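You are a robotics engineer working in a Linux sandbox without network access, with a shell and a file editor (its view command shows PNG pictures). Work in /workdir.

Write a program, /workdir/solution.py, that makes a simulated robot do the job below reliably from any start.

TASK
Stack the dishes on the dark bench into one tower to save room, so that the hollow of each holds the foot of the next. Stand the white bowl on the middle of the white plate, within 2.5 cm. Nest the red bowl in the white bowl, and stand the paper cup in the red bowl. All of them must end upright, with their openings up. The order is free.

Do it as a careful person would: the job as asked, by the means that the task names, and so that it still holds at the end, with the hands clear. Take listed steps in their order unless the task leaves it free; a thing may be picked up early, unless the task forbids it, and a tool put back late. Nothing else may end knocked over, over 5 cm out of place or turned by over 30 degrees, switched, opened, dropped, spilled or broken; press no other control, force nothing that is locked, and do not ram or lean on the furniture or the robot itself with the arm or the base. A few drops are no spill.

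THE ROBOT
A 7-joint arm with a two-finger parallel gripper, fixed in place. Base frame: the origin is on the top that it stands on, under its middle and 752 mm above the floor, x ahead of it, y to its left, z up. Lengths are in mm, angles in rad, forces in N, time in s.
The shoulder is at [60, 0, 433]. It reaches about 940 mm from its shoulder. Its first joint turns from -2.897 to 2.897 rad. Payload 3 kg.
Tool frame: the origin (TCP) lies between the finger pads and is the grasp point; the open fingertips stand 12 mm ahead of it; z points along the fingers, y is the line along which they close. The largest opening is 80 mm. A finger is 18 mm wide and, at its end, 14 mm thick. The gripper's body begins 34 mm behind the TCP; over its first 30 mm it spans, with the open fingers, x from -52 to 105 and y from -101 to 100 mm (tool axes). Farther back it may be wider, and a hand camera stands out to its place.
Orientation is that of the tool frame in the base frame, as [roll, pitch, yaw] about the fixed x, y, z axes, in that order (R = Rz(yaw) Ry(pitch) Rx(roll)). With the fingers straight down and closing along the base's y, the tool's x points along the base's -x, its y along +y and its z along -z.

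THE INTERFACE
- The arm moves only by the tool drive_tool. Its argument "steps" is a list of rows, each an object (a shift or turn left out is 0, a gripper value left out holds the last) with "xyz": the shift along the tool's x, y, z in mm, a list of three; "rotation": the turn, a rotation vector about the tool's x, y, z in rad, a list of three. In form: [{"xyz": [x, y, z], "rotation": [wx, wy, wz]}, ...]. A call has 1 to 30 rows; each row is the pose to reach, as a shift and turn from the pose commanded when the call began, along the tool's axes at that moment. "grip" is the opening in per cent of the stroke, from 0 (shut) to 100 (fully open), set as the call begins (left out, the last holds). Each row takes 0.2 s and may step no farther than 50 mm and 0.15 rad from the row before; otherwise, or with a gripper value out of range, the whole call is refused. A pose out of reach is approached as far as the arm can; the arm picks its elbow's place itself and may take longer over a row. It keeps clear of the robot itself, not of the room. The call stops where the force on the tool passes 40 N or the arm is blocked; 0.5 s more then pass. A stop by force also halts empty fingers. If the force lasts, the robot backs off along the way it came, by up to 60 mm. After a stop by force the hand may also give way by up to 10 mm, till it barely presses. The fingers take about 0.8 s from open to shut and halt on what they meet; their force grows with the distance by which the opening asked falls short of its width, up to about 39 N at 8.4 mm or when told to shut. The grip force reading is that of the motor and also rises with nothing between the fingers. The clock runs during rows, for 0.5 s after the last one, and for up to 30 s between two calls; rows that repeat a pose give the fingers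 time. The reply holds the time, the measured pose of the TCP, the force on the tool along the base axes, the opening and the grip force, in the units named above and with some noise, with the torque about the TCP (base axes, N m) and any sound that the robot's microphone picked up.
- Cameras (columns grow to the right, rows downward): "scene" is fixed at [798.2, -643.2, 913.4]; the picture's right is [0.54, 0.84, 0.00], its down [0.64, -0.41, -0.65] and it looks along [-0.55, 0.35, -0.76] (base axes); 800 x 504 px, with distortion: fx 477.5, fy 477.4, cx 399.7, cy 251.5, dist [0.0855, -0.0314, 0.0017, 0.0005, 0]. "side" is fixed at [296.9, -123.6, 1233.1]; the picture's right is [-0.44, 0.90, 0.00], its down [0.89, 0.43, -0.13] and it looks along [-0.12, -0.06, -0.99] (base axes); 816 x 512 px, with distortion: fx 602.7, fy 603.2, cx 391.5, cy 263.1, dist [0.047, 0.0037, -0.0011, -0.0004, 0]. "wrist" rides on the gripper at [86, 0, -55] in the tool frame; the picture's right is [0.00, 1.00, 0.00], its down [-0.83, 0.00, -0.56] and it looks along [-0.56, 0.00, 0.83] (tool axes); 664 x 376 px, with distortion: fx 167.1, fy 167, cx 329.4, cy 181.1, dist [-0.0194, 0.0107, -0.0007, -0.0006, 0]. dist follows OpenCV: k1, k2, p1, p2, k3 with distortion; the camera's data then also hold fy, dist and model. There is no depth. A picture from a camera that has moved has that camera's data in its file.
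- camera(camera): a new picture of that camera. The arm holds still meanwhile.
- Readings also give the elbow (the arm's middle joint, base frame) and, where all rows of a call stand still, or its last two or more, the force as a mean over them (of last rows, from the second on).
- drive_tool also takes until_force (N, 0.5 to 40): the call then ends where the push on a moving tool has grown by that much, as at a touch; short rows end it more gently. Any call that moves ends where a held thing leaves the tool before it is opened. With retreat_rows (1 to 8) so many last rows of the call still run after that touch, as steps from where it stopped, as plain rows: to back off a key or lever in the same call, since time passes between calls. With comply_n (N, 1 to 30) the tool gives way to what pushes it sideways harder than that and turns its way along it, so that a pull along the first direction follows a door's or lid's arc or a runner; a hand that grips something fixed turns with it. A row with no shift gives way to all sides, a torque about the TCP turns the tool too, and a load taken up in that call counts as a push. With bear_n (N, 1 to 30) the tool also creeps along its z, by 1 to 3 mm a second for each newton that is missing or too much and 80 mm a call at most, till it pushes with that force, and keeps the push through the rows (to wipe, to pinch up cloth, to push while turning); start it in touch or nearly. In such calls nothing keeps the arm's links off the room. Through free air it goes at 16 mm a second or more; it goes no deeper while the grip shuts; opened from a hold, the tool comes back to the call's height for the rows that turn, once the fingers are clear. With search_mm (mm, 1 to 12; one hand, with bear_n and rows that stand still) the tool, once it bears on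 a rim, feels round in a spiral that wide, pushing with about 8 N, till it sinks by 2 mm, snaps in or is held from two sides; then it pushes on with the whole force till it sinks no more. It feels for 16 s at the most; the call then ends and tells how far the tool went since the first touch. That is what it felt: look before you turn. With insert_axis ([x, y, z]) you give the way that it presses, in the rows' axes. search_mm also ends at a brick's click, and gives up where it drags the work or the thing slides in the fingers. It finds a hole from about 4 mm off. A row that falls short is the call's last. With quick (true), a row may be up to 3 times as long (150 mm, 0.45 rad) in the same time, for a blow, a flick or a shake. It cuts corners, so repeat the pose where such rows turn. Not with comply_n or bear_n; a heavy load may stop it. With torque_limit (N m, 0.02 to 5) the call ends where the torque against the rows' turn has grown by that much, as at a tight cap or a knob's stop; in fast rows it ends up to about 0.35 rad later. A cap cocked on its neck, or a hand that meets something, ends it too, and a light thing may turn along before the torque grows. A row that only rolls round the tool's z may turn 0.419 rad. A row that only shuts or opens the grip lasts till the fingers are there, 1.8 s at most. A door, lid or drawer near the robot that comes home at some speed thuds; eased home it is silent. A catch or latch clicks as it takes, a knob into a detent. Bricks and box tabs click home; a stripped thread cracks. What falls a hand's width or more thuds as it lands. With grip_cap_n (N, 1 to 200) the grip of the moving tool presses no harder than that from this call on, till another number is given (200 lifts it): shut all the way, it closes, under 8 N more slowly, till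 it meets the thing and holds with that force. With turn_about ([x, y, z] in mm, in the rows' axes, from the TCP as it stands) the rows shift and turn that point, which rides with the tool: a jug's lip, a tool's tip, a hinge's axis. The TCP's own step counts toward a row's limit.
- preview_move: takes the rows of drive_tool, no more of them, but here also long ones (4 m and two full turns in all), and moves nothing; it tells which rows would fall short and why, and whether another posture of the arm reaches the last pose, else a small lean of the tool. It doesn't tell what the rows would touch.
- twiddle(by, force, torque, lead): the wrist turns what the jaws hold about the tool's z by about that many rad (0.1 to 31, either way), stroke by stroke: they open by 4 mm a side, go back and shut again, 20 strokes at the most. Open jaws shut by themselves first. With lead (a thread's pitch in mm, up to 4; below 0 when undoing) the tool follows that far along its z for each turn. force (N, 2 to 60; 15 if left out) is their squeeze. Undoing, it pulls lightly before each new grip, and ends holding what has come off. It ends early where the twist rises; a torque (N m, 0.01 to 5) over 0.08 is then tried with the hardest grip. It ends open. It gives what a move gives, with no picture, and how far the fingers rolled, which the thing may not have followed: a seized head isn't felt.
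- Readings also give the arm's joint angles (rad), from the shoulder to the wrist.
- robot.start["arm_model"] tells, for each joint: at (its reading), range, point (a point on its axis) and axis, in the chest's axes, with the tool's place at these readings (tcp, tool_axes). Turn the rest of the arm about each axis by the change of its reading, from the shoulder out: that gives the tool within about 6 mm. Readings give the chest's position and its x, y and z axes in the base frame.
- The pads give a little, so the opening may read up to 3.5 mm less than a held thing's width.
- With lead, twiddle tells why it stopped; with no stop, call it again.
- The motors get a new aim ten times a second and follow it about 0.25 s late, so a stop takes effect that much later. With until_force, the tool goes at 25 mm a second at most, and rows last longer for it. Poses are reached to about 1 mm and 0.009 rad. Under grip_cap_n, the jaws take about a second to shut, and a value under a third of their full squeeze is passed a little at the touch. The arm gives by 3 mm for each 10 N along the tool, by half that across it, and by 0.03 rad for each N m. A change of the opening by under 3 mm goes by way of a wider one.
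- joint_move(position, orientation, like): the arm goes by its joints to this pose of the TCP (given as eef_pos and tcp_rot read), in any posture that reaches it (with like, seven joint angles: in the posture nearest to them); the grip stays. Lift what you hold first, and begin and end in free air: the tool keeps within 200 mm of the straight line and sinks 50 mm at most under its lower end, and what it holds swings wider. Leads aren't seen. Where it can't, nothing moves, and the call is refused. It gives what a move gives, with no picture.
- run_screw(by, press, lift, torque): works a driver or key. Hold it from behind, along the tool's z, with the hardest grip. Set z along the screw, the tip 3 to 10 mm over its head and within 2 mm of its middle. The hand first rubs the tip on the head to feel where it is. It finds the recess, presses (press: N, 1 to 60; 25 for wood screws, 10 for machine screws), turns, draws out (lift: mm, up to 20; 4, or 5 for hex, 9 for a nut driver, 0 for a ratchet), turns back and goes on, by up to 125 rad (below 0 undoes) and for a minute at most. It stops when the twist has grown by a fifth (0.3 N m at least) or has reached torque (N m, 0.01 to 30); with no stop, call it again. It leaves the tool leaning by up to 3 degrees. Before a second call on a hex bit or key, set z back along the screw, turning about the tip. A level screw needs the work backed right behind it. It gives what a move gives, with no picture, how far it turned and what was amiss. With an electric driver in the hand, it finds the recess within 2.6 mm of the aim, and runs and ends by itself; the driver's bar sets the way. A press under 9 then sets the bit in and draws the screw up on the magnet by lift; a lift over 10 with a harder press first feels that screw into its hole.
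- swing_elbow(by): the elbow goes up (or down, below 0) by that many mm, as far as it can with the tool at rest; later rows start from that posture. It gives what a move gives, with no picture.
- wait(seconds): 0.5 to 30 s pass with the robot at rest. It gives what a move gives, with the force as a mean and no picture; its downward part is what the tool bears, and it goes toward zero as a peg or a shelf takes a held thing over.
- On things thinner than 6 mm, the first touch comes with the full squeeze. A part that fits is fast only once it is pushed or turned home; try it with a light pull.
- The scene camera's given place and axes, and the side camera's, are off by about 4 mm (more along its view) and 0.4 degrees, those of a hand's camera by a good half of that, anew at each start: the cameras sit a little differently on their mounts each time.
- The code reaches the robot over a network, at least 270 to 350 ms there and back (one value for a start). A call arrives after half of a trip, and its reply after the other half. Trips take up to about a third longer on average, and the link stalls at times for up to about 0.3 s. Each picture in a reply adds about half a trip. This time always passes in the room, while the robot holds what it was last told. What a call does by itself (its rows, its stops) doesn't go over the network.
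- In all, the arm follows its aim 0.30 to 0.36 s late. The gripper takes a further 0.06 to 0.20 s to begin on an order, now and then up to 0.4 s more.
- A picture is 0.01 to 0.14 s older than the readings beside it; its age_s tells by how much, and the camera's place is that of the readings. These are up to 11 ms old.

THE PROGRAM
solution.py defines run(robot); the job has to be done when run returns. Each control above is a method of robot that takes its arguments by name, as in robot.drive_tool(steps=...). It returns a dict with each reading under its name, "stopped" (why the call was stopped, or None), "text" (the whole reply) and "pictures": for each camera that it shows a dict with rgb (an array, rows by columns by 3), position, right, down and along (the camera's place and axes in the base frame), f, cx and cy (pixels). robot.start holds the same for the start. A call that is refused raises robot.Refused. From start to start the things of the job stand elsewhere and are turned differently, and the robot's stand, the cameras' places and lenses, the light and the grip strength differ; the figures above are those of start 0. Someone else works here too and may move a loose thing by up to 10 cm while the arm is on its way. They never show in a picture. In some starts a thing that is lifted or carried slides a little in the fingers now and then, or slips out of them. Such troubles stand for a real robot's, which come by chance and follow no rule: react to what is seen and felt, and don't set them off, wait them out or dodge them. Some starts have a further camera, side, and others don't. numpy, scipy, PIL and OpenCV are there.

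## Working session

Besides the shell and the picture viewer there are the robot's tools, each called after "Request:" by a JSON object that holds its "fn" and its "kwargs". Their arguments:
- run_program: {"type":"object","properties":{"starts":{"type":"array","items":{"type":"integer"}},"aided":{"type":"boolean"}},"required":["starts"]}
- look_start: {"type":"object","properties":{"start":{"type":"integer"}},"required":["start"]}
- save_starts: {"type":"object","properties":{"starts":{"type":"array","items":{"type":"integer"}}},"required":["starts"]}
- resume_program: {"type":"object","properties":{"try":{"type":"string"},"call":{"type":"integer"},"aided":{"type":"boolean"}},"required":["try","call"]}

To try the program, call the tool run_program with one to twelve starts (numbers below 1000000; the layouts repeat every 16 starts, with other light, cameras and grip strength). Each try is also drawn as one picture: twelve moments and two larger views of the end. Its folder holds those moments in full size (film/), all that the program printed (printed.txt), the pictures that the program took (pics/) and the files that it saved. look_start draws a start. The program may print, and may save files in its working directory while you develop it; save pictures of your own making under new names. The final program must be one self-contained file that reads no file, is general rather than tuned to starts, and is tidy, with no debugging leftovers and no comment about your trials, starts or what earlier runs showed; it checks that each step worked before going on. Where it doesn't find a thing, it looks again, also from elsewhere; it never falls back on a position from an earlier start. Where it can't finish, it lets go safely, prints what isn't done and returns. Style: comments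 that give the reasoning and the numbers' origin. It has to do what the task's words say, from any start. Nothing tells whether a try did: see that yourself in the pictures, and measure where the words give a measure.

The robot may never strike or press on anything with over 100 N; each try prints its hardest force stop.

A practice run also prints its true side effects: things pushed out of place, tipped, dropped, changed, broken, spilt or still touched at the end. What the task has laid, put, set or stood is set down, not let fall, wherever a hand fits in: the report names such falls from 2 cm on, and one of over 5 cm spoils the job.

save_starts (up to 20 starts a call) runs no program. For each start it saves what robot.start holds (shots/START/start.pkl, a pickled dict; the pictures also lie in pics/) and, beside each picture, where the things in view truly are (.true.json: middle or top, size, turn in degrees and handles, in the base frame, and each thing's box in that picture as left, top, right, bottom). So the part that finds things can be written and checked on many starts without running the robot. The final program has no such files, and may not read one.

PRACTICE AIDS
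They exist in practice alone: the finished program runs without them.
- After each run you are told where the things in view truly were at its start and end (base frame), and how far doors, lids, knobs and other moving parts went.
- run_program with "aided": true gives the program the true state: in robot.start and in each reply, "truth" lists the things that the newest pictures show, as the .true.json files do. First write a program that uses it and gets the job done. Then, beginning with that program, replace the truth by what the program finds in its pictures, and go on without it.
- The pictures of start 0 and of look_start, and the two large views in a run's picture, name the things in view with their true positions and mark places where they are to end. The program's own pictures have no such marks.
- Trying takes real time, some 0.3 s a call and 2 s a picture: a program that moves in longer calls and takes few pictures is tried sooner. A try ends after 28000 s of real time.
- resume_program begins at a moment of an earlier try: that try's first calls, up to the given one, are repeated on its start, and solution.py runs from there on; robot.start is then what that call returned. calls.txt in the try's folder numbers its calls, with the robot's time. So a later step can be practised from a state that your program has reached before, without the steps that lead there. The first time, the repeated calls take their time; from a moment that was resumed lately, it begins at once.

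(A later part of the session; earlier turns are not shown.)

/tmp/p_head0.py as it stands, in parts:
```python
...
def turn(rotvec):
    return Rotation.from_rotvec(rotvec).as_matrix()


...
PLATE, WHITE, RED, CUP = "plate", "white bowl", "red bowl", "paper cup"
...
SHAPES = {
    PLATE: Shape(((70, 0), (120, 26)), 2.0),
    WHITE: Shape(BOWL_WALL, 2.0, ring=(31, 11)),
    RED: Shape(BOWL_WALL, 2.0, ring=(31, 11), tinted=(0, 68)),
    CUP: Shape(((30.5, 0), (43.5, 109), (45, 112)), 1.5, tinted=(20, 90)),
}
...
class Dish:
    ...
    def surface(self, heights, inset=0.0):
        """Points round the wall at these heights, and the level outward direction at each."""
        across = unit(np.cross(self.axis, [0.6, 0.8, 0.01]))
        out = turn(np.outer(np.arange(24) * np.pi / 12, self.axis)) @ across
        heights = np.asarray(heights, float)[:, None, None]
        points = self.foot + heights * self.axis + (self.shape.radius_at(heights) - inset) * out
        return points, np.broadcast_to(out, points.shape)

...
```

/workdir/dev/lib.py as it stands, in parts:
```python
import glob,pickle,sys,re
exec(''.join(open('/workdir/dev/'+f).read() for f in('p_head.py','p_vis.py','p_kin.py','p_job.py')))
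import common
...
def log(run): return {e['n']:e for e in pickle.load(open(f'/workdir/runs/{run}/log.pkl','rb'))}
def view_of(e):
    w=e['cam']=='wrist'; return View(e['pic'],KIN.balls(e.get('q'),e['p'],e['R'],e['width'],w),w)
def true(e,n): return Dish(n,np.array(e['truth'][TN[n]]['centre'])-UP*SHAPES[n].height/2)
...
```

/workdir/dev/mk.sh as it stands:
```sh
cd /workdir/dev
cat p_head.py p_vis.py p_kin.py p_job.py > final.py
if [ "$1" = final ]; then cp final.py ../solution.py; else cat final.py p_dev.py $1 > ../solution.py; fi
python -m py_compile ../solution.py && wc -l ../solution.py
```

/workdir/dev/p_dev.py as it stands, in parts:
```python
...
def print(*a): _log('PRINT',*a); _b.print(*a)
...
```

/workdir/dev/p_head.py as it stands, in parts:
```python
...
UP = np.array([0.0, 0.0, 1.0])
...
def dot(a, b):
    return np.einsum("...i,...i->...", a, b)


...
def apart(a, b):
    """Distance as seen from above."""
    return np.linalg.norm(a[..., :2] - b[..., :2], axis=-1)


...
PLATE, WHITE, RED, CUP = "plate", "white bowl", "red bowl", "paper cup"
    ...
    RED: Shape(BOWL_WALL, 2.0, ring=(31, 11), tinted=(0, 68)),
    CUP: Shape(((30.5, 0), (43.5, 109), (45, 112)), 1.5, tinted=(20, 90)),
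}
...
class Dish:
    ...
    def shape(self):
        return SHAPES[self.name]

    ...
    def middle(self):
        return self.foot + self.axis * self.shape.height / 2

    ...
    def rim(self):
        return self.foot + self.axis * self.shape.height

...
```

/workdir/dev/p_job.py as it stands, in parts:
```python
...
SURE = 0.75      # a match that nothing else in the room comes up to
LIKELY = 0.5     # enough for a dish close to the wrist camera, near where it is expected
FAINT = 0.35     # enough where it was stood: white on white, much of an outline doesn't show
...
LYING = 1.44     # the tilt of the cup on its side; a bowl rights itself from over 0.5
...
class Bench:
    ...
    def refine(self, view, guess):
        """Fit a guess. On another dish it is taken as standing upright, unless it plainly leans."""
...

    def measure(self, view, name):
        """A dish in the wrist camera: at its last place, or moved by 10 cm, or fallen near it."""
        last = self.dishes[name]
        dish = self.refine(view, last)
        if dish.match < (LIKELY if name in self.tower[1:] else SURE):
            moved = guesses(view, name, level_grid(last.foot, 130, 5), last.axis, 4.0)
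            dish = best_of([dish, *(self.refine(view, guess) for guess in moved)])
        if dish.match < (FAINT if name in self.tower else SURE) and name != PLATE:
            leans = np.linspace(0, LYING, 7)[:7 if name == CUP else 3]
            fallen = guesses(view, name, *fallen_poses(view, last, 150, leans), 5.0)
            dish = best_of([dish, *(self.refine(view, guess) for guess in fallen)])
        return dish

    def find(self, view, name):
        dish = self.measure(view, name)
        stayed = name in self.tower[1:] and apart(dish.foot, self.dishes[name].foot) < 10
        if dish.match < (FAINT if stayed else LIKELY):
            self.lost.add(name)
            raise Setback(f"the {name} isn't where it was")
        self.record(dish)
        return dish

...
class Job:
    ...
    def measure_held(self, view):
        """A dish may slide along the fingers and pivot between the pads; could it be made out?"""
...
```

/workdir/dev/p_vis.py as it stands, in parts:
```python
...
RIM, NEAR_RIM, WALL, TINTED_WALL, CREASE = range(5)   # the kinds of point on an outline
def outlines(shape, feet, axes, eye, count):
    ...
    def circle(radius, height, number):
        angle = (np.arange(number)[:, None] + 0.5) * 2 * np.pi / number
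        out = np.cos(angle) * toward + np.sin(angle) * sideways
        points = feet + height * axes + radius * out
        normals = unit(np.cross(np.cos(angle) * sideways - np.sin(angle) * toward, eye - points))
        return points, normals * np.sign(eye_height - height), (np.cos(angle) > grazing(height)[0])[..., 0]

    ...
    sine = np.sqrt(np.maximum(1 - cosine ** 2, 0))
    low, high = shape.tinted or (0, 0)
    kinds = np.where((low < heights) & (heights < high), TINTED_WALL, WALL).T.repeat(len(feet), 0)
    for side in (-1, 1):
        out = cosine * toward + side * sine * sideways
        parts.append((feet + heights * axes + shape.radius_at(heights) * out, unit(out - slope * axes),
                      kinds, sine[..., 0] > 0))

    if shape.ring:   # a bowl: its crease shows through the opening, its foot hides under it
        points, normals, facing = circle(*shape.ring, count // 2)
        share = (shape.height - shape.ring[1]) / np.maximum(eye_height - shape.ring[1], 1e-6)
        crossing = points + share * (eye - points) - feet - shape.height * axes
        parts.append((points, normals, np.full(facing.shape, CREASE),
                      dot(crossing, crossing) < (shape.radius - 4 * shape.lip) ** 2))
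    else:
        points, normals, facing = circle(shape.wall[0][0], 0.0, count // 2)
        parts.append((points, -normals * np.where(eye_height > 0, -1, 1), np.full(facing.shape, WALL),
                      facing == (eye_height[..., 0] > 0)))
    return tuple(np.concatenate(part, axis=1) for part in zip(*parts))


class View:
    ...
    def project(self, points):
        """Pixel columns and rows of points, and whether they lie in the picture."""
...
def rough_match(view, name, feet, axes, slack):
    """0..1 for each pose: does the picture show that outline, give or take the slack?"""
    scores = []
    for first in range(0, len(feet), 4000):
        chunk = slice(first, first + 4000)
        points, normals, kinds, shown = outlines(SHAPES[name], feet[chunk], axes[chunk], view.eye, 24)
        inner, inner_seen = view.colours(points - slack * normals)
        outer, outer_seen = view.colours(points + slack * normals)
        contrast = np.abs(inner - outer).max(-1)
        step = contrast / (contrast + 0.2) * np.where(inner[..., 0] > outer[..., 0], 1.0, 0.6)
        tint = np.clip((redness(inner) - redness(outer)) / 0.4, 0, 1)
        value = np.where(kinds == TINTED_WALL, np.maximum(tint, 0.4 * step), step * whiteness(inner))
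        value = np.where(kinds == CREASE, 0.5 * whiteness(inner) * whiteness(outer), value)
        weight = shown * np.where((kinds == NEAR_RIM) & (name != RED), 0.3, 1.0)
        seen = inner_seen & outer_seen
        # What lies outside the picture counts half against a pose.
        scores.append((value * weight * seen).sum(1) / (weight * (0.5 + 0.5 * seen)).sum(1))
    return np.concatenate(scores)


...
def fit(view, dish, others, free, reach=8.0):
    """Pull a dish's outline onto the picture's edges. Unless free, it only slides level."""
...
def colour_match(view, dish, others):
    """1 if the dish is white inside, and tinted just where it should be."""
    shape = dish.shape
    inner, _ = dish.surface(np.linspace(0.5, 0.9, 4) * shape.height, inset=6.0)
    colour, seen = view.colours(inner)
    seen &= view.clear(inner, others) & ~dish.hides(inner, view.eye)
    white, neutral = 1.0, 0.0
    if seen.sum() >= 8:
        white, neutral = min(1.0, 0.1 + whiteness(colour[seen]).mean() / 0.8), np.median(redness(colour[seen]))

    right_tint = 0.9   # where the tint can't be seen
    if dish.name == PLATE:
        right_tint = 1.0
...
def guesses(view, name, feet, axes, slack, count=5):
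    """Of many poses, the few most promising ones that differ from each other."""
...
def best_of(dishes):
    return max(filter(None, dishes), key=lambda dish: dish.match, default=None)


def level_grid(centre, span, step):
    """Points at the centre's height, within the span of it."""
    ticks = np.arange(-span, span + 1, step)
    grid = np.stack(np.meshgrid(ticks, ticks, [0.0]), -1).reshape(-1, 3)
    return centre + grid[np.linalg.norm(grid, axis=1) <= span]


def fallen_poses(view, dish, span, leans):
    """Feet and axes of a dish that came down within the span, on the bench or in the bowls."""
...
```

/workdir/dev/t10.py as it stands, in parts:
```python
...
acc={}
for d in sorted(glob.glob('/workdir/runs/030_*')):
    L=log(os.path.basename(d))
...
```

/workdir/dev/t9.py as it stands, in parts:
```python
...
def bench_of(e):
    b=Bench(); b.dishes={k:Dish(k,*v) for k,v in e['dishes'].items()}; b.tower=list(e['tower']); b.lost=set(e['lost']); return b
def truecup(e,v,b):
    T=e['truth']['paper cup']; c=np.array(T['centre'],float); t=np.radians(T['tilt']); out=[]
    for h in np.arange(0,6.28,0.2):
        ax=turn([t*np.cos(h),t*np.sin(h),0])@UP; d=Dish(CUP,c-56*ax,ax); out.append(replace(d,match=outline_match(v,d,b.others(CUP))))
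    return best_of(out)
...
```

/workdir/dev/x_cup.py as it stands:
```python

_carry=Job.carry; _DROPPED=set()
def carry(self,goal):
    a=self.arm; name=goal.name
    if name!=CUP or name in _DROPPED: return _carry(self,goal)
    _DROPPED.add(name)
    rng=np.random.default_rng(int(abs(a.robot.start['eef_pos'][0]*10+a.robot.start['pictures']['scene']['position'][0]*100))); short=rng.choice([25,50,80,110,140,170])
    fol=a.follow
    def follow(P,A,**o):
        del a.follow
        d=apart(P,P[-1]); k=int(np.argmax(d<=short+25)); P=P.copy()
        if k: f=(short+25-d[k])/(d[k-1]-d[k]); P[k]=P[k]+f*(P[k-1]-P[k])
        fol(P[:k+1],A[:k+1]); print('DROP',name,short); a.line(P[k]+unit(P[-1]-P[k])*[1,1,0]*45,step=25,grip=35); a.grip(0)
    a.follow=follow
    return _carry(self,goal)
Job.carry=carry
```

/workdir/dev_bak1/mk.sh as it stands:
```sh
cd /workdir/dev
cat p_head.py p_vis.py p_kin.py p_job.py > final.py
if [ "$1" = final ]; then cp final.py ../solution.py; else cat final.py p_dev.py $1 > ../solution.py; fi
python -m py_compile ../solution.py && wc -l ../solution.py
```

View /workdir/dev/s.png

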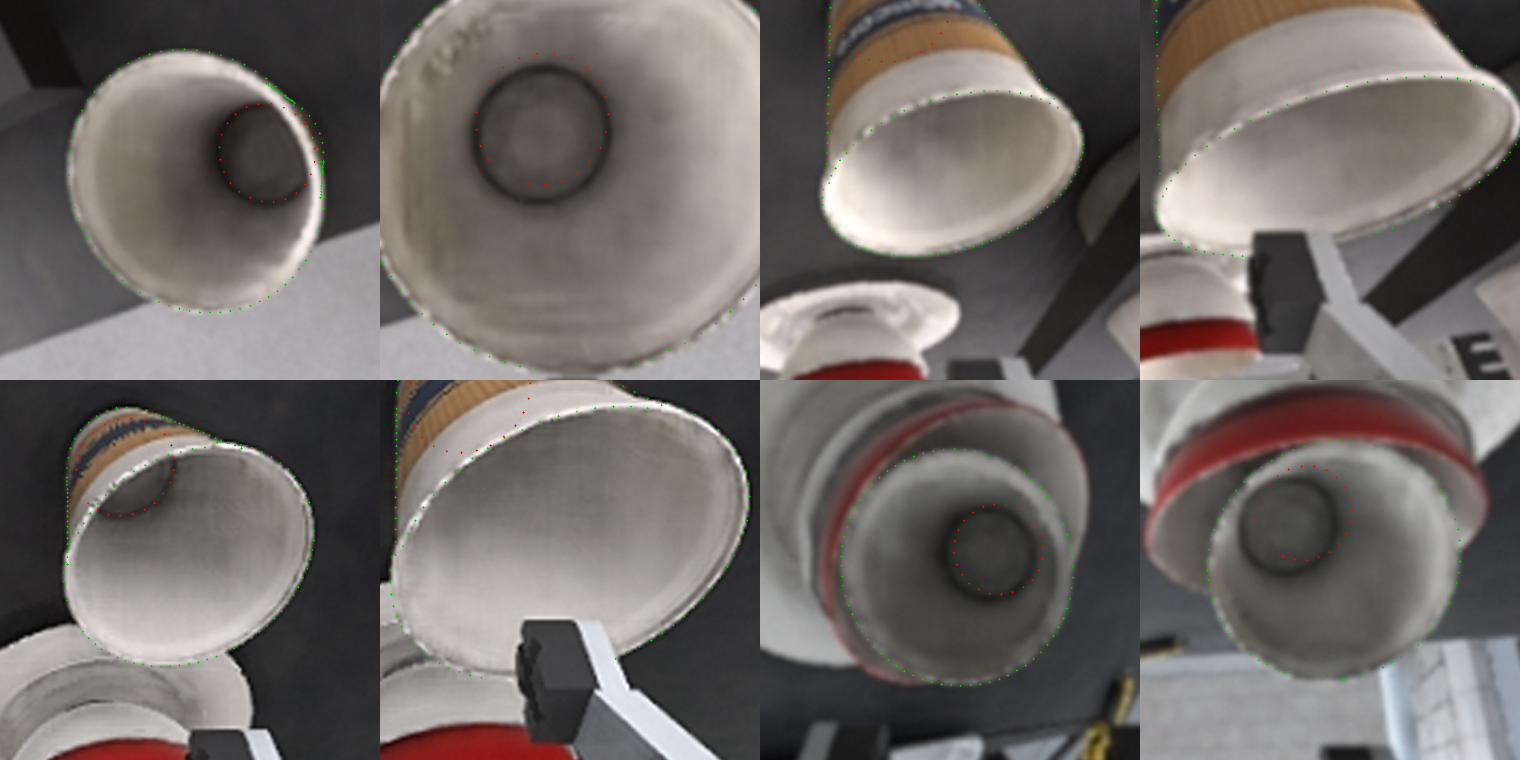

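```bash
cd /workdir/dev && cat > t12.py <<'E'
from lib import *
from t9 import bench_of
import os,sys
np.set_printoptions(precision=2,suppress=True)
R={}
for d in sorted(glob.glob('/workdir/runs/030_*')+glob.glob('/workdir/runs/027_*')):
    L=log(os.path.basename(d))
    for e in L.values():
        T=e['truth'].get('paper cup'); b=bench_of(e)
        if e['n']<=3:
            v=view_of(e)
            if e['cam']=='wrist': continue
            t=true(e,CUP)
            if not v.project(t.rim[None])[2][0]: continue
            f=best_of([fit(v,g,[],False,9.0) for g in guesses(v,CUP,level_grid(t.foot+[3,3,0],200,8),UP,6.0)]); kind=e['cam']
        elif e['cam']!='wrist' or len(e['tower'])<3: continue
        elif e['held'] and e['held'][0]==CUP:
            v=view_of(e); j=Job.__new__(Job); j.bench=b; j.arm=type('A',(),dict(place=e['p'],axes=e['R'],opening=3))(); j.held=Dish(*e['held']); j.measure_held(v); f=b.dishes[CUP]; f=replace(f,match=j.held.match); kind='held'
        elif 'inspect' in e['tag']:
            v=view_of(e); f=b.refine(v,b.dishes[CUP]); kind='inspect'
            if apart(b.dishes[CUP].middle,np.array(T['centre']))>20: continue
        elif len(e['tower'])==4: v=view_of(e); f=b.refine(v,b.dishes[CUP]); kind='tower'
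        else: continue
        if f: R.setdefault(kind,[]).append((f.match,apart(f.middle,np.array(T['centre'])),abs(f.middle[2]-T['centre'][2]),abs(np.degrees(f.tilt)-T['tilt'])))
for k,x in R.items():
    x=np.array(x); print(k,len(x),'match min/10/50',np.percentile(x[:,0],[0,10,50]),'xy',np.percentile(x[:,1],[50,90,100]),'z',np.percentile(x[:,2],[50,90,100]),'tilt',np.percentile(x[:,3],[50,90,100]))
E
python t12.py; python - <<'E'
s=open('p_head.py').read()
s=s.replace("(45, 112)), 1.5, tinted=(20, 90))","(45, 112)), 1.5, ring=(27, 5), tinted=(20, 90))")
open('p_head.py','w').write(s)
s=open('p_vis.py').read()
old=s[s.index("    if shape.ring:   # a bowl"):s.index("    return tuple(np.concatenate(part, axis=1)")]
new='''    points, normals, facing = circle(*shape.ring, count // 2)   # the crease shows through the opening
    share = (shape.height - shape.ring[1]) / np.maximum(eye_height - shape.ring[1], 1e-6)
    crossing = points + share * (eye - points) - feet - shape.height * axes
    parts.append((points, normals, np.full(facing.shape, CREASE),
                  dot(crossing, crossing) < (shape.radius - 4 * shape.lip) ** 2))
    if shape.height > shape.radius:   # a bowl's foot hides under its wall, the cup's doesn't
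        points, normals, facing = circle(shape.wall[0][0], 0.0, count // 2)
        parts.append((points, -normals * np.where(eye_height > 0, -1, 1), np.full(facing.shape, WALL),
                      facing == (eye_height[..., 0] > 0)))
'''
s=s.replace(old,new)
s=s.replace('''        weight = shown * np.where((kinds == NEAR_RIM) & (name != RED), 0.3, 1.0)
''','''        weight = shown * np.where((kinds == NEAR_RIM) & (name != RED), 0.3, 1.0)
        weight[(kinds == CREASE) & (name == CUP)] = 0   # the cup's floor lies in deep shade
''')
open('p_vis.py','w').write(s)
E
echo after; python t12.py
```

```text
scene 24 match min/10/50 [0.84 0.87 0.91] xy [ 5.31 11.2  13.58] z [0. 0. 0.] tilt [0. 0. 0.]
side 24 match min/10/50 [0.79 0.83 0.88] xy [ 5.36  9.52 13.04] z [0. 0. 0.] tilt [0. 0. 0.]
inspect 55 match min/10/50 [0.49 0.79 0.91] xy [ 2.34  5.76 12.06] z [2.81 6.43 9.3 ] tilt [0.44 2.01 5.37]
held 24 match min/10/50 [0.64 0.73 0.8 ] xy [2.09 3.96 4.65] z [1.93 4.5  5.74] tilt [0.48 1.28 1.95]
tower 48 match min/10/50 [0.54 0.62 0.73] xy [2.17 3.77 5.85] z [0.   0.   7.11] tilt [0.   0.   4.36]
after
scene 24 match min/10/50 [0.84 0.87 0.91] xy [ 5.35 11.2  13.78] z [0. 0. 0.] tilt [0. 0. 0.]
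side 24 match min/10/50 [0.79 0.84 0.88] xy [ 5.78  9.61 13.16] z [0. 0. 0.] tilt [0. 0. 0.]
inspect 55 match min/10/50 [0.45 0.81 0.92] xy [ 2.41  5.76 10.25] z [2.81 6.6  8.86] tilt [0.38 0.88 5.5 ]
held 24 match min/10/50 [0.64 0.73 0.8 ] xy [2.09 3.96 4.65] z [1.93 4.5  5.74] tilt [0.48 1.28 1.95]
tower 48 match min/10/50 [0.57 0.62 0.74] xy [2.39 3.77 4.99] z [0.   0.   7.12] tilt [0.   0.   0.47]
```

```bash
cd /workdir/dev && python - <<'E'
s=open('p_vis.py').read()
s=s.replace('''    inner, _ = dish.surface(np.linspace(0.5, 0.9, 4) * shape.height, inset=6.0)
''','''    depth = min(shape.height / 2, 34)   # farther down in the cup it is too dark to tell
    inner, _ = dish.surface(np.linspace(shape.height - depth, 0.9 * shape.height, 4), inset=6.0)
''')
s+='''

def cradled_cups(bowl):
    """The ways for the cup to lie in a bowl: its foot on one side's wall, its rim on the other's."""
    headings = np.arange(24) * np.pi / 12
    axes = turn(0.98 * np.column_stack([np.cos(headings), np.sin(headings), 0 * headings])) @ UP
    return [Dish(CUP, bowl.rim - 2 * UP - SHAPES[CUP].height / 2 * axis, axis) for axis in axes]
'''
open('p_vis.py','w').write(s)
s=open('p_job.py').read()
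old=s[s.index("    def measure(self, view, name):"):s.index("    def find(self, view, name):")]
new='''    def measure(self, view, name):
        """A dish in the wrist camera: at its last place, or moved by 10 cm, or fallen near it."""
        last = self.dishes[name]
        dish = self.refine(view, last)
        if dish.match < (LIKELY if name in self.tower[1:] else SURE):
            moved = guesses(view, name, level_grid(last.foot, 130, 5), last.axis, 4.0)
            dish = best_of([dish, *(self.refine(view, guess) for guess in moved)])
        if dish.match < (FAINT if name in self.tower else SURE) and name != PLATE:
            leans = np.linspace(0, LYING, 7)[:7 if name == CUP else 3]
            fallen = guesses(view, name, *fallen_poses(view, last, 150, leans), 5.0)
            if name == CUP and RED in self.tower:
                fallen += cradled_cups(self.dishes[RED])
            dish = best_of([dish, *(self.refine(view, guess) for guess in fallen)])
        return dish

'''
s=s.replace(old,new)
open('p_job.py','w').write(s)
E
python t9.py
```

```text
031_start227 53 survey 0.79 tilt 62/60 [-0.4  0.2  2.2] 27.2s | from truth 0.79 (o 0.79 c 1.00) [-0.6 -0.3  1.8] rough 0.41 vs 0.41
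031_start227 57 inspect 0.52 tilt 61/60 [0.7 2.1 3.9] 22.1s | from truth 0.41 (o 0.64 c 0.64) [-3.3 -1.8 -4.3] rough 0.23 vs 0.25
031_start227 62 survey 0.59 tilt 58/60 [0.3 3.7 6.1] 22.1s | from truth 0.60 (o 0.69 c 0.88) [2.8 1.7 5.7] rough 0.29 vs 0.32
031_start227 64 inspect 0.65 tilt 57/60 [ 0.  -0.2 -2.5] 12.4s | from truth 0.66 (o 0.73 c 0.90) [-0.6  1.1  2.7] rough 0.33 vs 0.27
031_start227 69 survey 0.81 tilt 60/60 [1.6 3.  6.9] 23.3s | from truth 0.66 (o 0.71 c 0.92) [1.9 1.6 6.3] rough 0.35 vs 0.34
031_start230 54 survey 0.83 tilt 59/52 [-2.7  0.7 -8.5] 21.2s | from truth 0.80 (o 0.80 c 1.00) [ -2.5   0.3 -10.1] rough 0.47 vs 0.45
031_start230 57 inspect 0.53 tilt 60/52 [-2.3  5.5  1.6] 30.4s | from truth 0.41 (o 0.59 c 0.70) [-1.9  4.1 -3. ] rough 0.37 vs 0.46
031_start230 60 survey 0.59 tilt 58/52 [-2.1  6.1  0.5] 34.0s | from truth 0.42 (o 0.59 c 0.71) [-2.7  6.6 -3. ] rough 0.36 vs 0.47
031_start230 62 inspect 0.53 tilt 46/52 [  8.1 -12.5  -6.9] 13.7s | from truth 0.30 (o 0.39 c 0.77) [-2.5  1.9  0.3] rough 0.27 vs 0.23
031_start223 53 survey 0.76 tilt 51/51 [ 1.7  4.1 -3.8] 13.7s | from truth 0.76 (o 0.76 c 1.00) [ 1.6  3.3 -2.9] rough 0.45 vs 0.49
031_start223 56 inspect 0.80 tilt 51/51 [ 3.1  2.1 -1.5] 17.9s | from truth 0.81 (o 0.90 c 0.90) [ 3.2  2.2 -1.6] rough 0.62 vs 0.62
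031_start223 58 inspect 0.77 tilt 52/51 [ 0.8  6.8 -0.3] 28.8s | from truth 0.77 (o 0.86 c 0.90) [ 0.8  6.7 -0.2] rough 0.60 vs 0.60
```

View /workdir/dev/s.png

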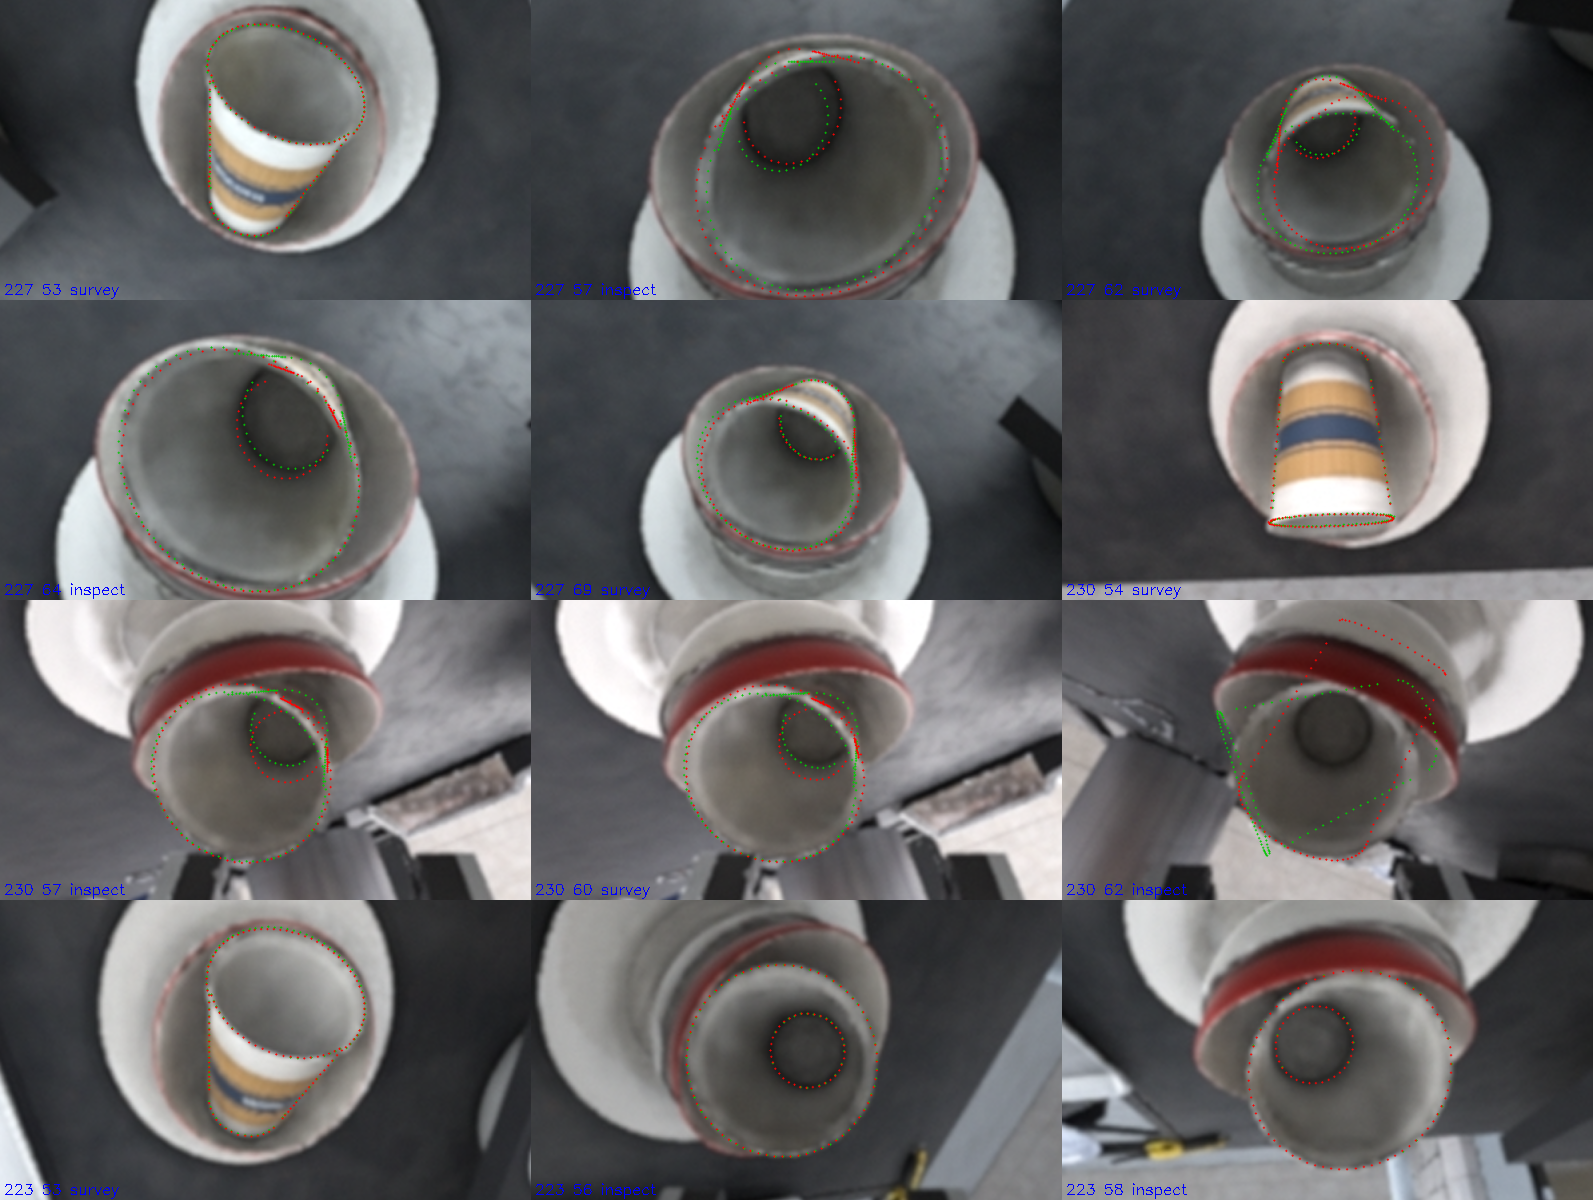

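```bash
cd /workdir && sh dev/mk.sh x_cup.py
```

```text
1173 ../solution.py
```

Request:
{"fn": "run_program", "kwargs": {"starts": [227,230,223,228,232,233,234,235], "aided": true}}

```text
start 227: the program ran to its end; ended at 253 s after 89 calls; force stops 0; side effects: none; picture: runs/032_start227/film.png
truly, at the start (base frame, mm): basting bowl middle [371.0, 280.0, 34.0], turned 30.0 degrees; serving plate middle [325.0, -198.0, 13.0], turned -169.0 degrees; dip bowl middle [391.0, -463.0, 34.0], turned -27.0 degrees; paper cup middle [37.0, -354.0, 56.0], turned -129.0 degrees
truly, at the end (base frame, mm): basting bowl middle [325.0, -200.0, 39.0], turned -53.0 degrees; serving plate middle [325.0, -198.0, 13.0], turned -169.0 degrees; dip bowl middle [322.0, -201.0, 64.0], turned -8.0 degrees; paper cup middle [323.0, -201.0, 94.0], turned -35.0 degrees
truly, parts that move: yellow lighter trigger slides from 0 (shut) to 9 (open) mm: -0 at the start, -0 to -0 on the way, -0 at the end
DROP paper cup 50
Setback: the paper cup slipped out of the fingers.
Setback: the plate isn't where it was.
Done: plate, white bowl, red bowl and paper cup stand in one tower.

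start 230: the program ran to its end; ended at 265 s after 75 calls; force stops 0; side effects: none; picture: runs/032_start230/film.png
truly, at the start (base frame, mm): basting bowl middle [641.0, 341.0, 34.0], turned -25.0 degrees; serving plate middle [511.0, 106.0, 13.0], turned 63.0 degrees; dip bowl middle [208.0, -249.0, 34.0], turned -148.0 degrees; paper cup middle [293.0, 304.0, 56.0], turned -8.0 degrees
truly, at the end (base frame, mm): basting bowl middle [512.0, 105.0, 39.0], turned -44.0 degrees; serving plate middle [511.0, 106.0, 13.0], turned 63.0 degrees; dip bowl middle [512.0, 105.0, 64.0], turned -76.0 degrees; paper cup middle [512.0, 106.0, 94.0], turned -57.0 degrees
DROP paper cup 25
Setback: the paper cup slipped out of the fingers.
Done: plate, white bowl, red bowl and paper cup stand in one tower.

start 223: the program ran to its end; ended at 743 s after 127 calls; force stops 0; side effects: none; picture: runs/032_start223/film.png
truly, at the start (base frame, mm): basting bowl middle [189.0, -406.0, 34.0], turned 114.0 degrees; serving plate middle [358.0, -83.0, 13.0], turned -28.0 degrees; dip bowl middle [102.0, 372.0, 34.0], turned -23.0 degrees; paper cup middle [396.0, 194.0, 56.0], turned -166.0 degrees; lifting hook middle [468.0, -528.0, 7.0], turned -94.0 degrees; frying pot middle [788.0, -428.0, 194.0], turned 93.0 degrees
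truly, at the end (base frame, mm): basting bowl middle [360.0, -82.0, 39.0], turned 164.0 degrees; serving plate middle [358.0, -83.0, 13.0], turned -28.0 degrees; dip bowl middle [361.0, -82.0, 64.0], turned -124.0 degrees; paper cup middle [360.0, -85.0, 94.0], turned 132.0 degrees
truly, parts that move: yellow lighter trigger slides from 0 (shut) to 9 (open) mm: -0 at the start, -0 to -0 on the way, -0 at the end
DROP paper cup 50
Setback: the paper cup slipped out of the fingers.
Setback: the paper cup isn't where it was.
Setback: the paper cup isn't where it was.
Setback: the paper cup isn't where it was.
Setback: the paper cup isn't where it was.
Setback: the paper cup isn't where it was.
Setback: the paper cup isn't where it was.
Done: plate, white bowl, red bowl and paper cup stand in one tower.

start 228: the program ran to its end; ended at 199 s after 74 calls; force stops 0; side effects: none; picture: runs/032_start228/film.png
truly, at the start (base frame, mm): basting bowl middle [59.0, 511.0, 34.0], turned -94.0 degrees; serving plate middle [336.0, 195.0, 13.0], turned -1.0 degrees; dip bowl middle [625.0, -49.0, 34.0], turned -161.0 degrees; paper cup middle [390.0, -177.0, 56.0], turned 31.0 degrees
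truly, at the end (base frame, mm): basting bowl middle [340.0, 192.0, 39.0], turned -152.0 degrees; serving plate middle [336.0, 195.0, 13.0], turned -1.0 degrees; dip bowl middle [339.0, 194.0, 64.0], turned -108.0 degrees; paper cup middle [338.0, 194.0, 94.0], turned 86.0 degrees
truly, parts that move: yellow lighter trigger slides from 0 (shut) to 9 (open) mm: -0 at the start, -0 to -0 on the way, -0 at the end
DROP paper cup 25
Setback: the paper cup slipped out of the fingers.
Done: plate, white bowl, red bowl and paper cup stand in one tower.

start 232: the program ran to its end; ended at 245 s after 117 calls; force stops 0; side effects: none; picture: runs/032_start232/film.png
truly, at the start (base frame, mm): basting bowl middle [333.0, 105.0, 34.0], turned 130.0 degrees; serving plate middle [624.0, 100.0, 13.0], turned -1.0 degrees; dip bowl middle [927.0, 166.0, 34.0], turned -110.0 degrees; paper cup middle [846.0, -110.0, 56.0], turned -43.0 degrees; lifting hook middle [122.0, -318.0, 7.0], turned 176.0 degrees; frying pot middle [222.0, -638.0, 194.0], turned 3.0 degrees
truly, at the end (base frame, mm): basting bowl middle [624.0, 101.0, 39.0], turned 116.0 degrees; serving plate middle [624.0, 100.0, 13.0], turned -1.0 degrees; dip bowl middle [625.0, 100.0, 64.0], turned -126.0 degrees; paper cup middle [843.0, -32.0, 37.0], turned 157.0 degrees
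truly, parts that move: yellow lighter trigger slides from 0 (shut) to 9 (open) mm: -0 at the start, -0 to -0 on the way, -0 at the end
DROP paper cup 80
Setback: the paper cup slipped out of the fingers.
Setback: the hand can't get at the paper cup.
Setback: the hand can't get at the paper cup.
Setback: the hand can't get at the paper cup.
Setback: the hand can't get at the paper cup.
Setback: the hand can't get at the paper cup.
Setback: the hand can't get at the paper cup.
Setback: the hand can't get at the paper cup.
Setback: the hand can't get at the paper cup.
Setback: the hand can't get at the paper cup.
Setback: the hand can't get at the paper cup.
Setback: the hand can't get at the paper cup.
Setback: the hand can't get at the paper cup.
Setback: the hand can't get at the paper cup.
Setback: the hand can't get at the paper cup.
Setback: the hand can't get at the paper cup.
Setback: the hand can't get at the paper cup.
Setback: the hand can't get at the paper cup.
Setback: the hand can't get at the paper cup.
Setback: the hand can't get at the paper cup.
Setback: the hand can't get at the paper cup.
Setback: the hand can't get at the paper cup.
Not done: not stacked or not confirmed: paper cup

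start 233: the program ran to its end; ended at 299 s after 96 calls; force stops 0; side effects: none; picture: runs/032_start233/film.png
truly, at the start (base frame, mm): basting bowl middle [383.0, 176.0, 34.0], turned -140.0 degrees; serving plate middle [351.0, -87.0, 13.0], turned -87.0 degrees; dip bowl middle [332.0, -449.0, 34.0], turned -92.0 degrees; paper cup middle [83.0, -417.0, 56.0], turned 156.0 degrees
truly, at the end (base frame, mm): basting bowl middle [352.0, -86.0, 39.0], turned -178.0 degrees; serving plate middle [351.0, -87.0, 13.0], turned -87.0 degrees; dip bowl middle [353.0, -86.0, 64.0], turned -49.0 degrees; paper cup middle [355.0, -85.0, 94.0], turned 48.0 degrees
truly, parts that move: yellow lighter trigger slides from 0 (shut) to 9 (open) mm: -0 at the start, -0 to -0 on the way, -0 at the end
DROP paper cup 80
Setback: the paper cup slipped out of the fingers.
Setback: the plate isn't where it was.
Done: plate, white bowl, red bowl and paper cup stand in one tower.

start 234: the program ran to its end; ended at 222 s after 70 calls; force stops 0; side effects: none; picture: runs/032_start234/film.png
truly, at the start (base frame, mm): basting bowl middle [283.0, 317.0, 34.0], turned -141.0 degrees; serving plate middle [266.0, -31.0, 13.0], turned -101.0 degrees; dip bowl middle [391.0, -302.0, 34.0], turned 73.0 degrees; paper cup middle [121.0, -272.0, 56.0], turned 26.0 degrees
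truly, at the end (base frame, mm): basting bowl middle [267.0, -30.0, 39.0], turned 158.0 degrees; serving plate middle [266.0, -31.0, 13.0], turned -101.0 degrees; dip bowl middle [266.0, -29.0, 64.0], turned 107.0 degrees; paper cup middle [266.0, -25.0, 94.0], turned -6.0 degrees
truly, parts that move: yellow lighter trigger slides from 0 (shut) to 9 (open) mm: -0 at the start, -0 to -0 on the way, -0 at the end
DROP paper cup 140
Setback: the paper cup slipped out of the fingers.
Done: plate, white bowl, red bowl and paper cup stand in one tower.

start 235: the program ran to its end; ended at 304 s after 145 calls; force stops 0; side effects: none; picture: runs/032_start235/film.png
truly, at the start (base frame, mm): basting bowl middle [876.0, 212.0, 34.0], turned 54.0 degrees; serving plate middle [432.0, 222.0, 13.0], turned 87.0 degrees; dip bowl middle [372.0, -40.0, 34.0], turned 15.0 degrees; paper cup middle [293.0, 462.0, 56.0], turned 176.0 degrees
truly, at the end (base frame, mm): basting bowl middle [945.0, 264.0, 34.0], turned 51.0 degrees; serving plate middle [432.0, 222.0, 13.0], turned 87.0 degrees; dip bowl middle [372.0, -40.0, 34.0], turned 15.0 degrees; paper cup middle [293.0, 462.0, 56.0], turned 176.0 degrees
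Setback: a finger met something at the white bowl.
Setback: a finger met something at the white bowl.
Setback: the hand can't get at the white bowl.
Setback: a finger met something at the white bowl.
Setback: the hand can't get at the white bowl.
Setback: a finger met something at the white bowl.
Setback: the hand can't get at the white bowl.
Setback: a finger met something at the white bowl.
Setback: the hand can't get at the white bowl.
Setback: a finger met something at the white bowl.
Setback: the hand can't get at the white bowl.
Setback: a finger met something at the white bowl.
Setback: the hand can't get at the white bowl.
Setback: a finger met something at the white bowl.
Setback: a finger met something at the white bowl.
Setback: the hand can't get at the white bowl.
Setback: a finger met something at the white bowl.
Setback: the hand can't get at the white bowl.
Setback: a finger met something at the white bowl.
Setback: the hand can't get at the white bowl.
Setback: a finger met something at the white bowl.
Setback: the hand can't get at the white bowl.
Setback: a finger met something at the white bowl.
Setback: the hand can't get at the white bowl.
Not done: not stacked or not confirmed: white bowl, red bowl, paper cup
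```

```bash
cd /workdir && grep -v "best" runs/032_start235/log.txt | sed -n 9,60p | cut -c1-250; grep -n "pinch" runs/032_start235/calls.txt | head -3; sed -n 10,14p runs/032_start235/calls.txt | cut -c1-400
```

```text
4 advance.approach.travel 14.5 [817.5, 125.9, 155.6] F [0.8, -0.9, -0.4] T [-0.01, 0.01, 0.0] w 48.1 0.1 [0.18, 0.97, -0.06, 1.34, 0.45, 0.68, 0.36]  
5 PIC wrist
   SEE white bowl foot [871.3, 210.7, 1.2] tilt 0.9 m 0.93 err [-5.1, -1.6, 1.2] tt 0
   SEE white bowl foot [871.3, 210.7, 0.0] tilt 0.9 m 0.93 err [-5.1, -1.6, -0.0] tt 0
6 advance.approach 16.6 [826.2, 138.1, 97.5] F [-0.1, -0.1, -1.9] T [-0.01, -0.02, 0.0] w 48.1 0.0 [0.18, 1.14, -0.05, 1.19, 0.44, 0.67, 0.38]  
7 PIC wrist
   SEE white bowl foot [939.1, 262.0, 0.7] tilt 0.1 m 0.92 err [-6.0, -2.0, 0.7] tt 0
   SEE white bowl foot [939.1, 262.0, 0.0] tilt 0.1 m 0.92 err [-6.0, -2.0, -0.0] tt 0
8 advance.approach.travel 22.8 [839.2, 225.6, 150.5] F [-0.2, 0.7, -0.5] T [-0.03, -0.01, -0.01] w 48.1 0.0 [0.61, 1.13, -0.43, 1.25, 0.32, 0.46, 1.18]  
9 advance.approach.travel.repose 24.9 [839.6, 225.7, 150.7] F [-0.1, 0.3, -0.6] T [0.01, 0.0, -0.01] w 48.1 0.1 [0.3, 1.08, -0.02, 1.23, -0.35, 0.48, 1.54]  
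10 PIC wrist
   SEE white bowl foot [939.3, 265.2, -1.2] tilt 0.6 m 0.95 err [-6.0, 1.0, -1.2] tt 0
   SEE white bowl foot [939.3, 265.2, 0.0] tilt 0.6 m 0.95 err [-6.0, 1.0, -0.0] tt 0
11 advance.approach 27.2 [863.8, 225.0, 95.4] F [-0.4, -0.5, 0.7] T [-0.02, -0.02, -0.03] w 48.1 0.1 [0.29, 1.32, -0.01, 0.94, -0.32, 0.52, 1.49]  
12 PIC wrist
   SEE white bowl foot [939.3, 265.1, -0.1] tilt 0.3 m 0.93 err [-5.9, 1.0, -0.1] tt 0
   SEE white bowl foot [939.3, 265.1, 0.0] tilt 0.3 m 0.93 err [-5.9, 1.0, -0.0] tt 0
13 advance.pinch 30.5 [876.6, 223.2, 65.3] F [0.3, 0.1, -0.2] T [0.03, -0.01, -0.01] w 48.1 0.1 [0.28, 1.63, 0.01, 0.43, -0.28, 0.71, 1.41]  ['out of reach, approached as far as the arm can: row 4 (row 4: the arm is stretched; short by 8.0 mm and 0.0
PRINT Setback: a finger met something at the white bowl.
14 let_go.withdraw 32.2 [857.9, 225.4, 107.1] F [0.2, 0.7, 0.3] T [0.0, 0.01, 0.0] w 48.1 0.1 [0.35, 1.25, -0.11, 1.03, -0.19, 0.48, 1.44]  
15 let_go.withdraw 33.6 [858.4, 226.1, 156.6] F [0.4, 0.3, 0.0] T [0.02, 0.04, 0.0] w 48.1 0.2 [0.36, 1.13, -0.11, 1.12, -0.18, 0.52, 1.43]  
16 advance.approach.travel 37.2 [839.9, 229.1, 150.8] F [0.4, -0.6, 0.3] T [0.0, -0.01, 0.02] w 48.1 0.0 [0.39, 1.08, -0.13, 1.24, -0.18, 0.46, 1.45]  
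17 PIC wrist
   SEE white bowl foot [939.3, 265.2, 0.3] tilt 0.5 m 0.95 err [-6.0, 1.1, 0.3] tt 0
   SEE white bowl foot [939.3, 265.2, 0.0] tilt 0.5 m 0.95 err [-6.0, 1.1, -0.0] tt 0
18 advance.approach 39.5 [863.3, 224.4, 96.1] F [-0.9, 0.2, -0.6] T [-0.01, -0.05, 0.02] w 48.1 0.1 [0.35, 1.32, -0.11, 0.94, -0.16, 0.52, 1.42]  
19 PIC wrist
   SEE white bowl foot [939.3, 265.1, -0.3] tilt 0.3 m 0.90 err [-5.8, 0.9, -0.3] tt 0
   SEE white bowl foot [939.3, 265.1, 0.0] tilt 0.3 m 0.90 err [-5.8, 0.9, -0.0] tt 0
20 advance.pinch 42.8 [876.8, 222.7, 64.8] F [-0.9, -0.2, -0.2] T [-0.04, 0.0, 0.04] w 48.1 0.0 [0.32, 1.61, -0.12, 0.47, -0.12, 0.69, 1.39]  ['out of reach, approached as far as the arm can: row 5 (row 5: the arm is stretched; short by 8.0 mm and 0.
PRINT Setback: a finger met something at the white bowl.
21 let_go.withdraw 44.5 [858.4, 225.1, 105.9] F [-0.3, -1.1, 0.4] T [0.0, 0.02, -0.01] w 48.1 0.1 [0.41, 1.27, -0.2, 1.03, -0.04, 0.48, 1.38]  
22 let_go.withdraw 45.9 [858.4, 224.8, 155.8] F [0.4, 0.4, -0.3] T [-0.01, 0.0, 0.04] w 48.1 0.0 [0.42, 1.14, -0.2, 1.12, -0.04, 0.51, 1.36]  
PRINT Setback: the hand can't get at the white bowl.
23 let_go.withdraw 49.1 [839.7, 228.0, 196.9] F [0.3, 0.3, 0.1] T [0.0, 0.01, -0.04] w 48.1 0.0 [0.46, 0.99, -0.22, 1.3, -0.05, 0.49, 1.37]  
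24 let_go.withdraw 50.5 [839.8, 229.2, 246.5] F [-0.2, -0.4, 0.8] T [0.0, -0.02, -0.03] w 48.1 0.1 [0.46, 0.9, -0.22, 1.32, -0.05, 0.56, 1.36]  
25 PIC scene
26 PIC side
27 PIC wrist
   SEE white bowl foot [940.5, 265.6, 0.0] tilt 2.1 m 0.94 err [-5.7, 1.2, 0.0] tt 0
28 advance.approach.travel 60.9 [836.2, 239.3, 149.7] F [0.5, 0.3, 0.4] T [0.01, 0.02, 0.0] w 48.1 0.1 [-0.06, 1.16, 0.48, 1.23, -0.4, 0.49, -1.14]  
29 advance.approach.travel.repose 63.2 [835.4, 240.5, 150.7] F [0.2, 0.6, -0.8] T [0.02, -0.01, 0.01] w 48.1 0.1 [0.27, 1.07, 0.04, 1.24, 0.34, 0.47, -1.54]  
30 PIC wrist
   SEE white bowl foot [946.0, 261.3, 2.1] tilt 0.5 m 0.94 err [0.7, -2.8, 2.1] tt 0
   SEE white bowl foot [946.0, 261.3, 0.0] tilt 0.5 m 0.94 err [0.7, -2.8, -0.0] tt 0
31 advance.approach 65.5 [860.6, 252.8, 95.6] F [0.0, 0.1, -0.7] T [0.0, 0.0, 0.0] w 48.1 0.1 [0.29, 1.35, 0.01, 0.87, 0.3, 0.56, -1.47]  
32 PIC wrist
   SEE white bowl foot [946.0, 261.6, -0.5] tilt 0.2 m 0.85 err [0.9, -2.4, -0.5] tt 0
   SEE white bowl foot [946.0, 261.6, 0.0] tilt 0.2 m 0.85 err [0.9, -2.4, -0.0] tt 0
33 advance.pinch 68.4 [867.5, 259.7, 72.7] F [0.4, 0.0, 0.1] T [0.0, -0.01, 0.01] w 48.1 0.1 [0.25, 1.56, 0.13, 0.54, 0.1, 0.67, -1.37]  ['out of reach, approached as far as the arm can: row 4 (row 4: the arm is stretched; short by 9.0 mm and 0.0 rad
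PRINT Setback: a finger met something at the white bowl.
34 let_go.withdraw 70.2 [853.3, 248.0, 113.3] F [0.9, 0.0, -1.0] T [-0.01, -0.02, -0.01] w 48.1 0.0 [0.2, 1.25, 0.14, 1.02, 0.12, 0.5, -1.4]  
10 25.3 s camera
11 27.2 s drive_tool
12 27.6 s camera
13 30.5 s drive_tool
14 32.2 s drive_tool
```

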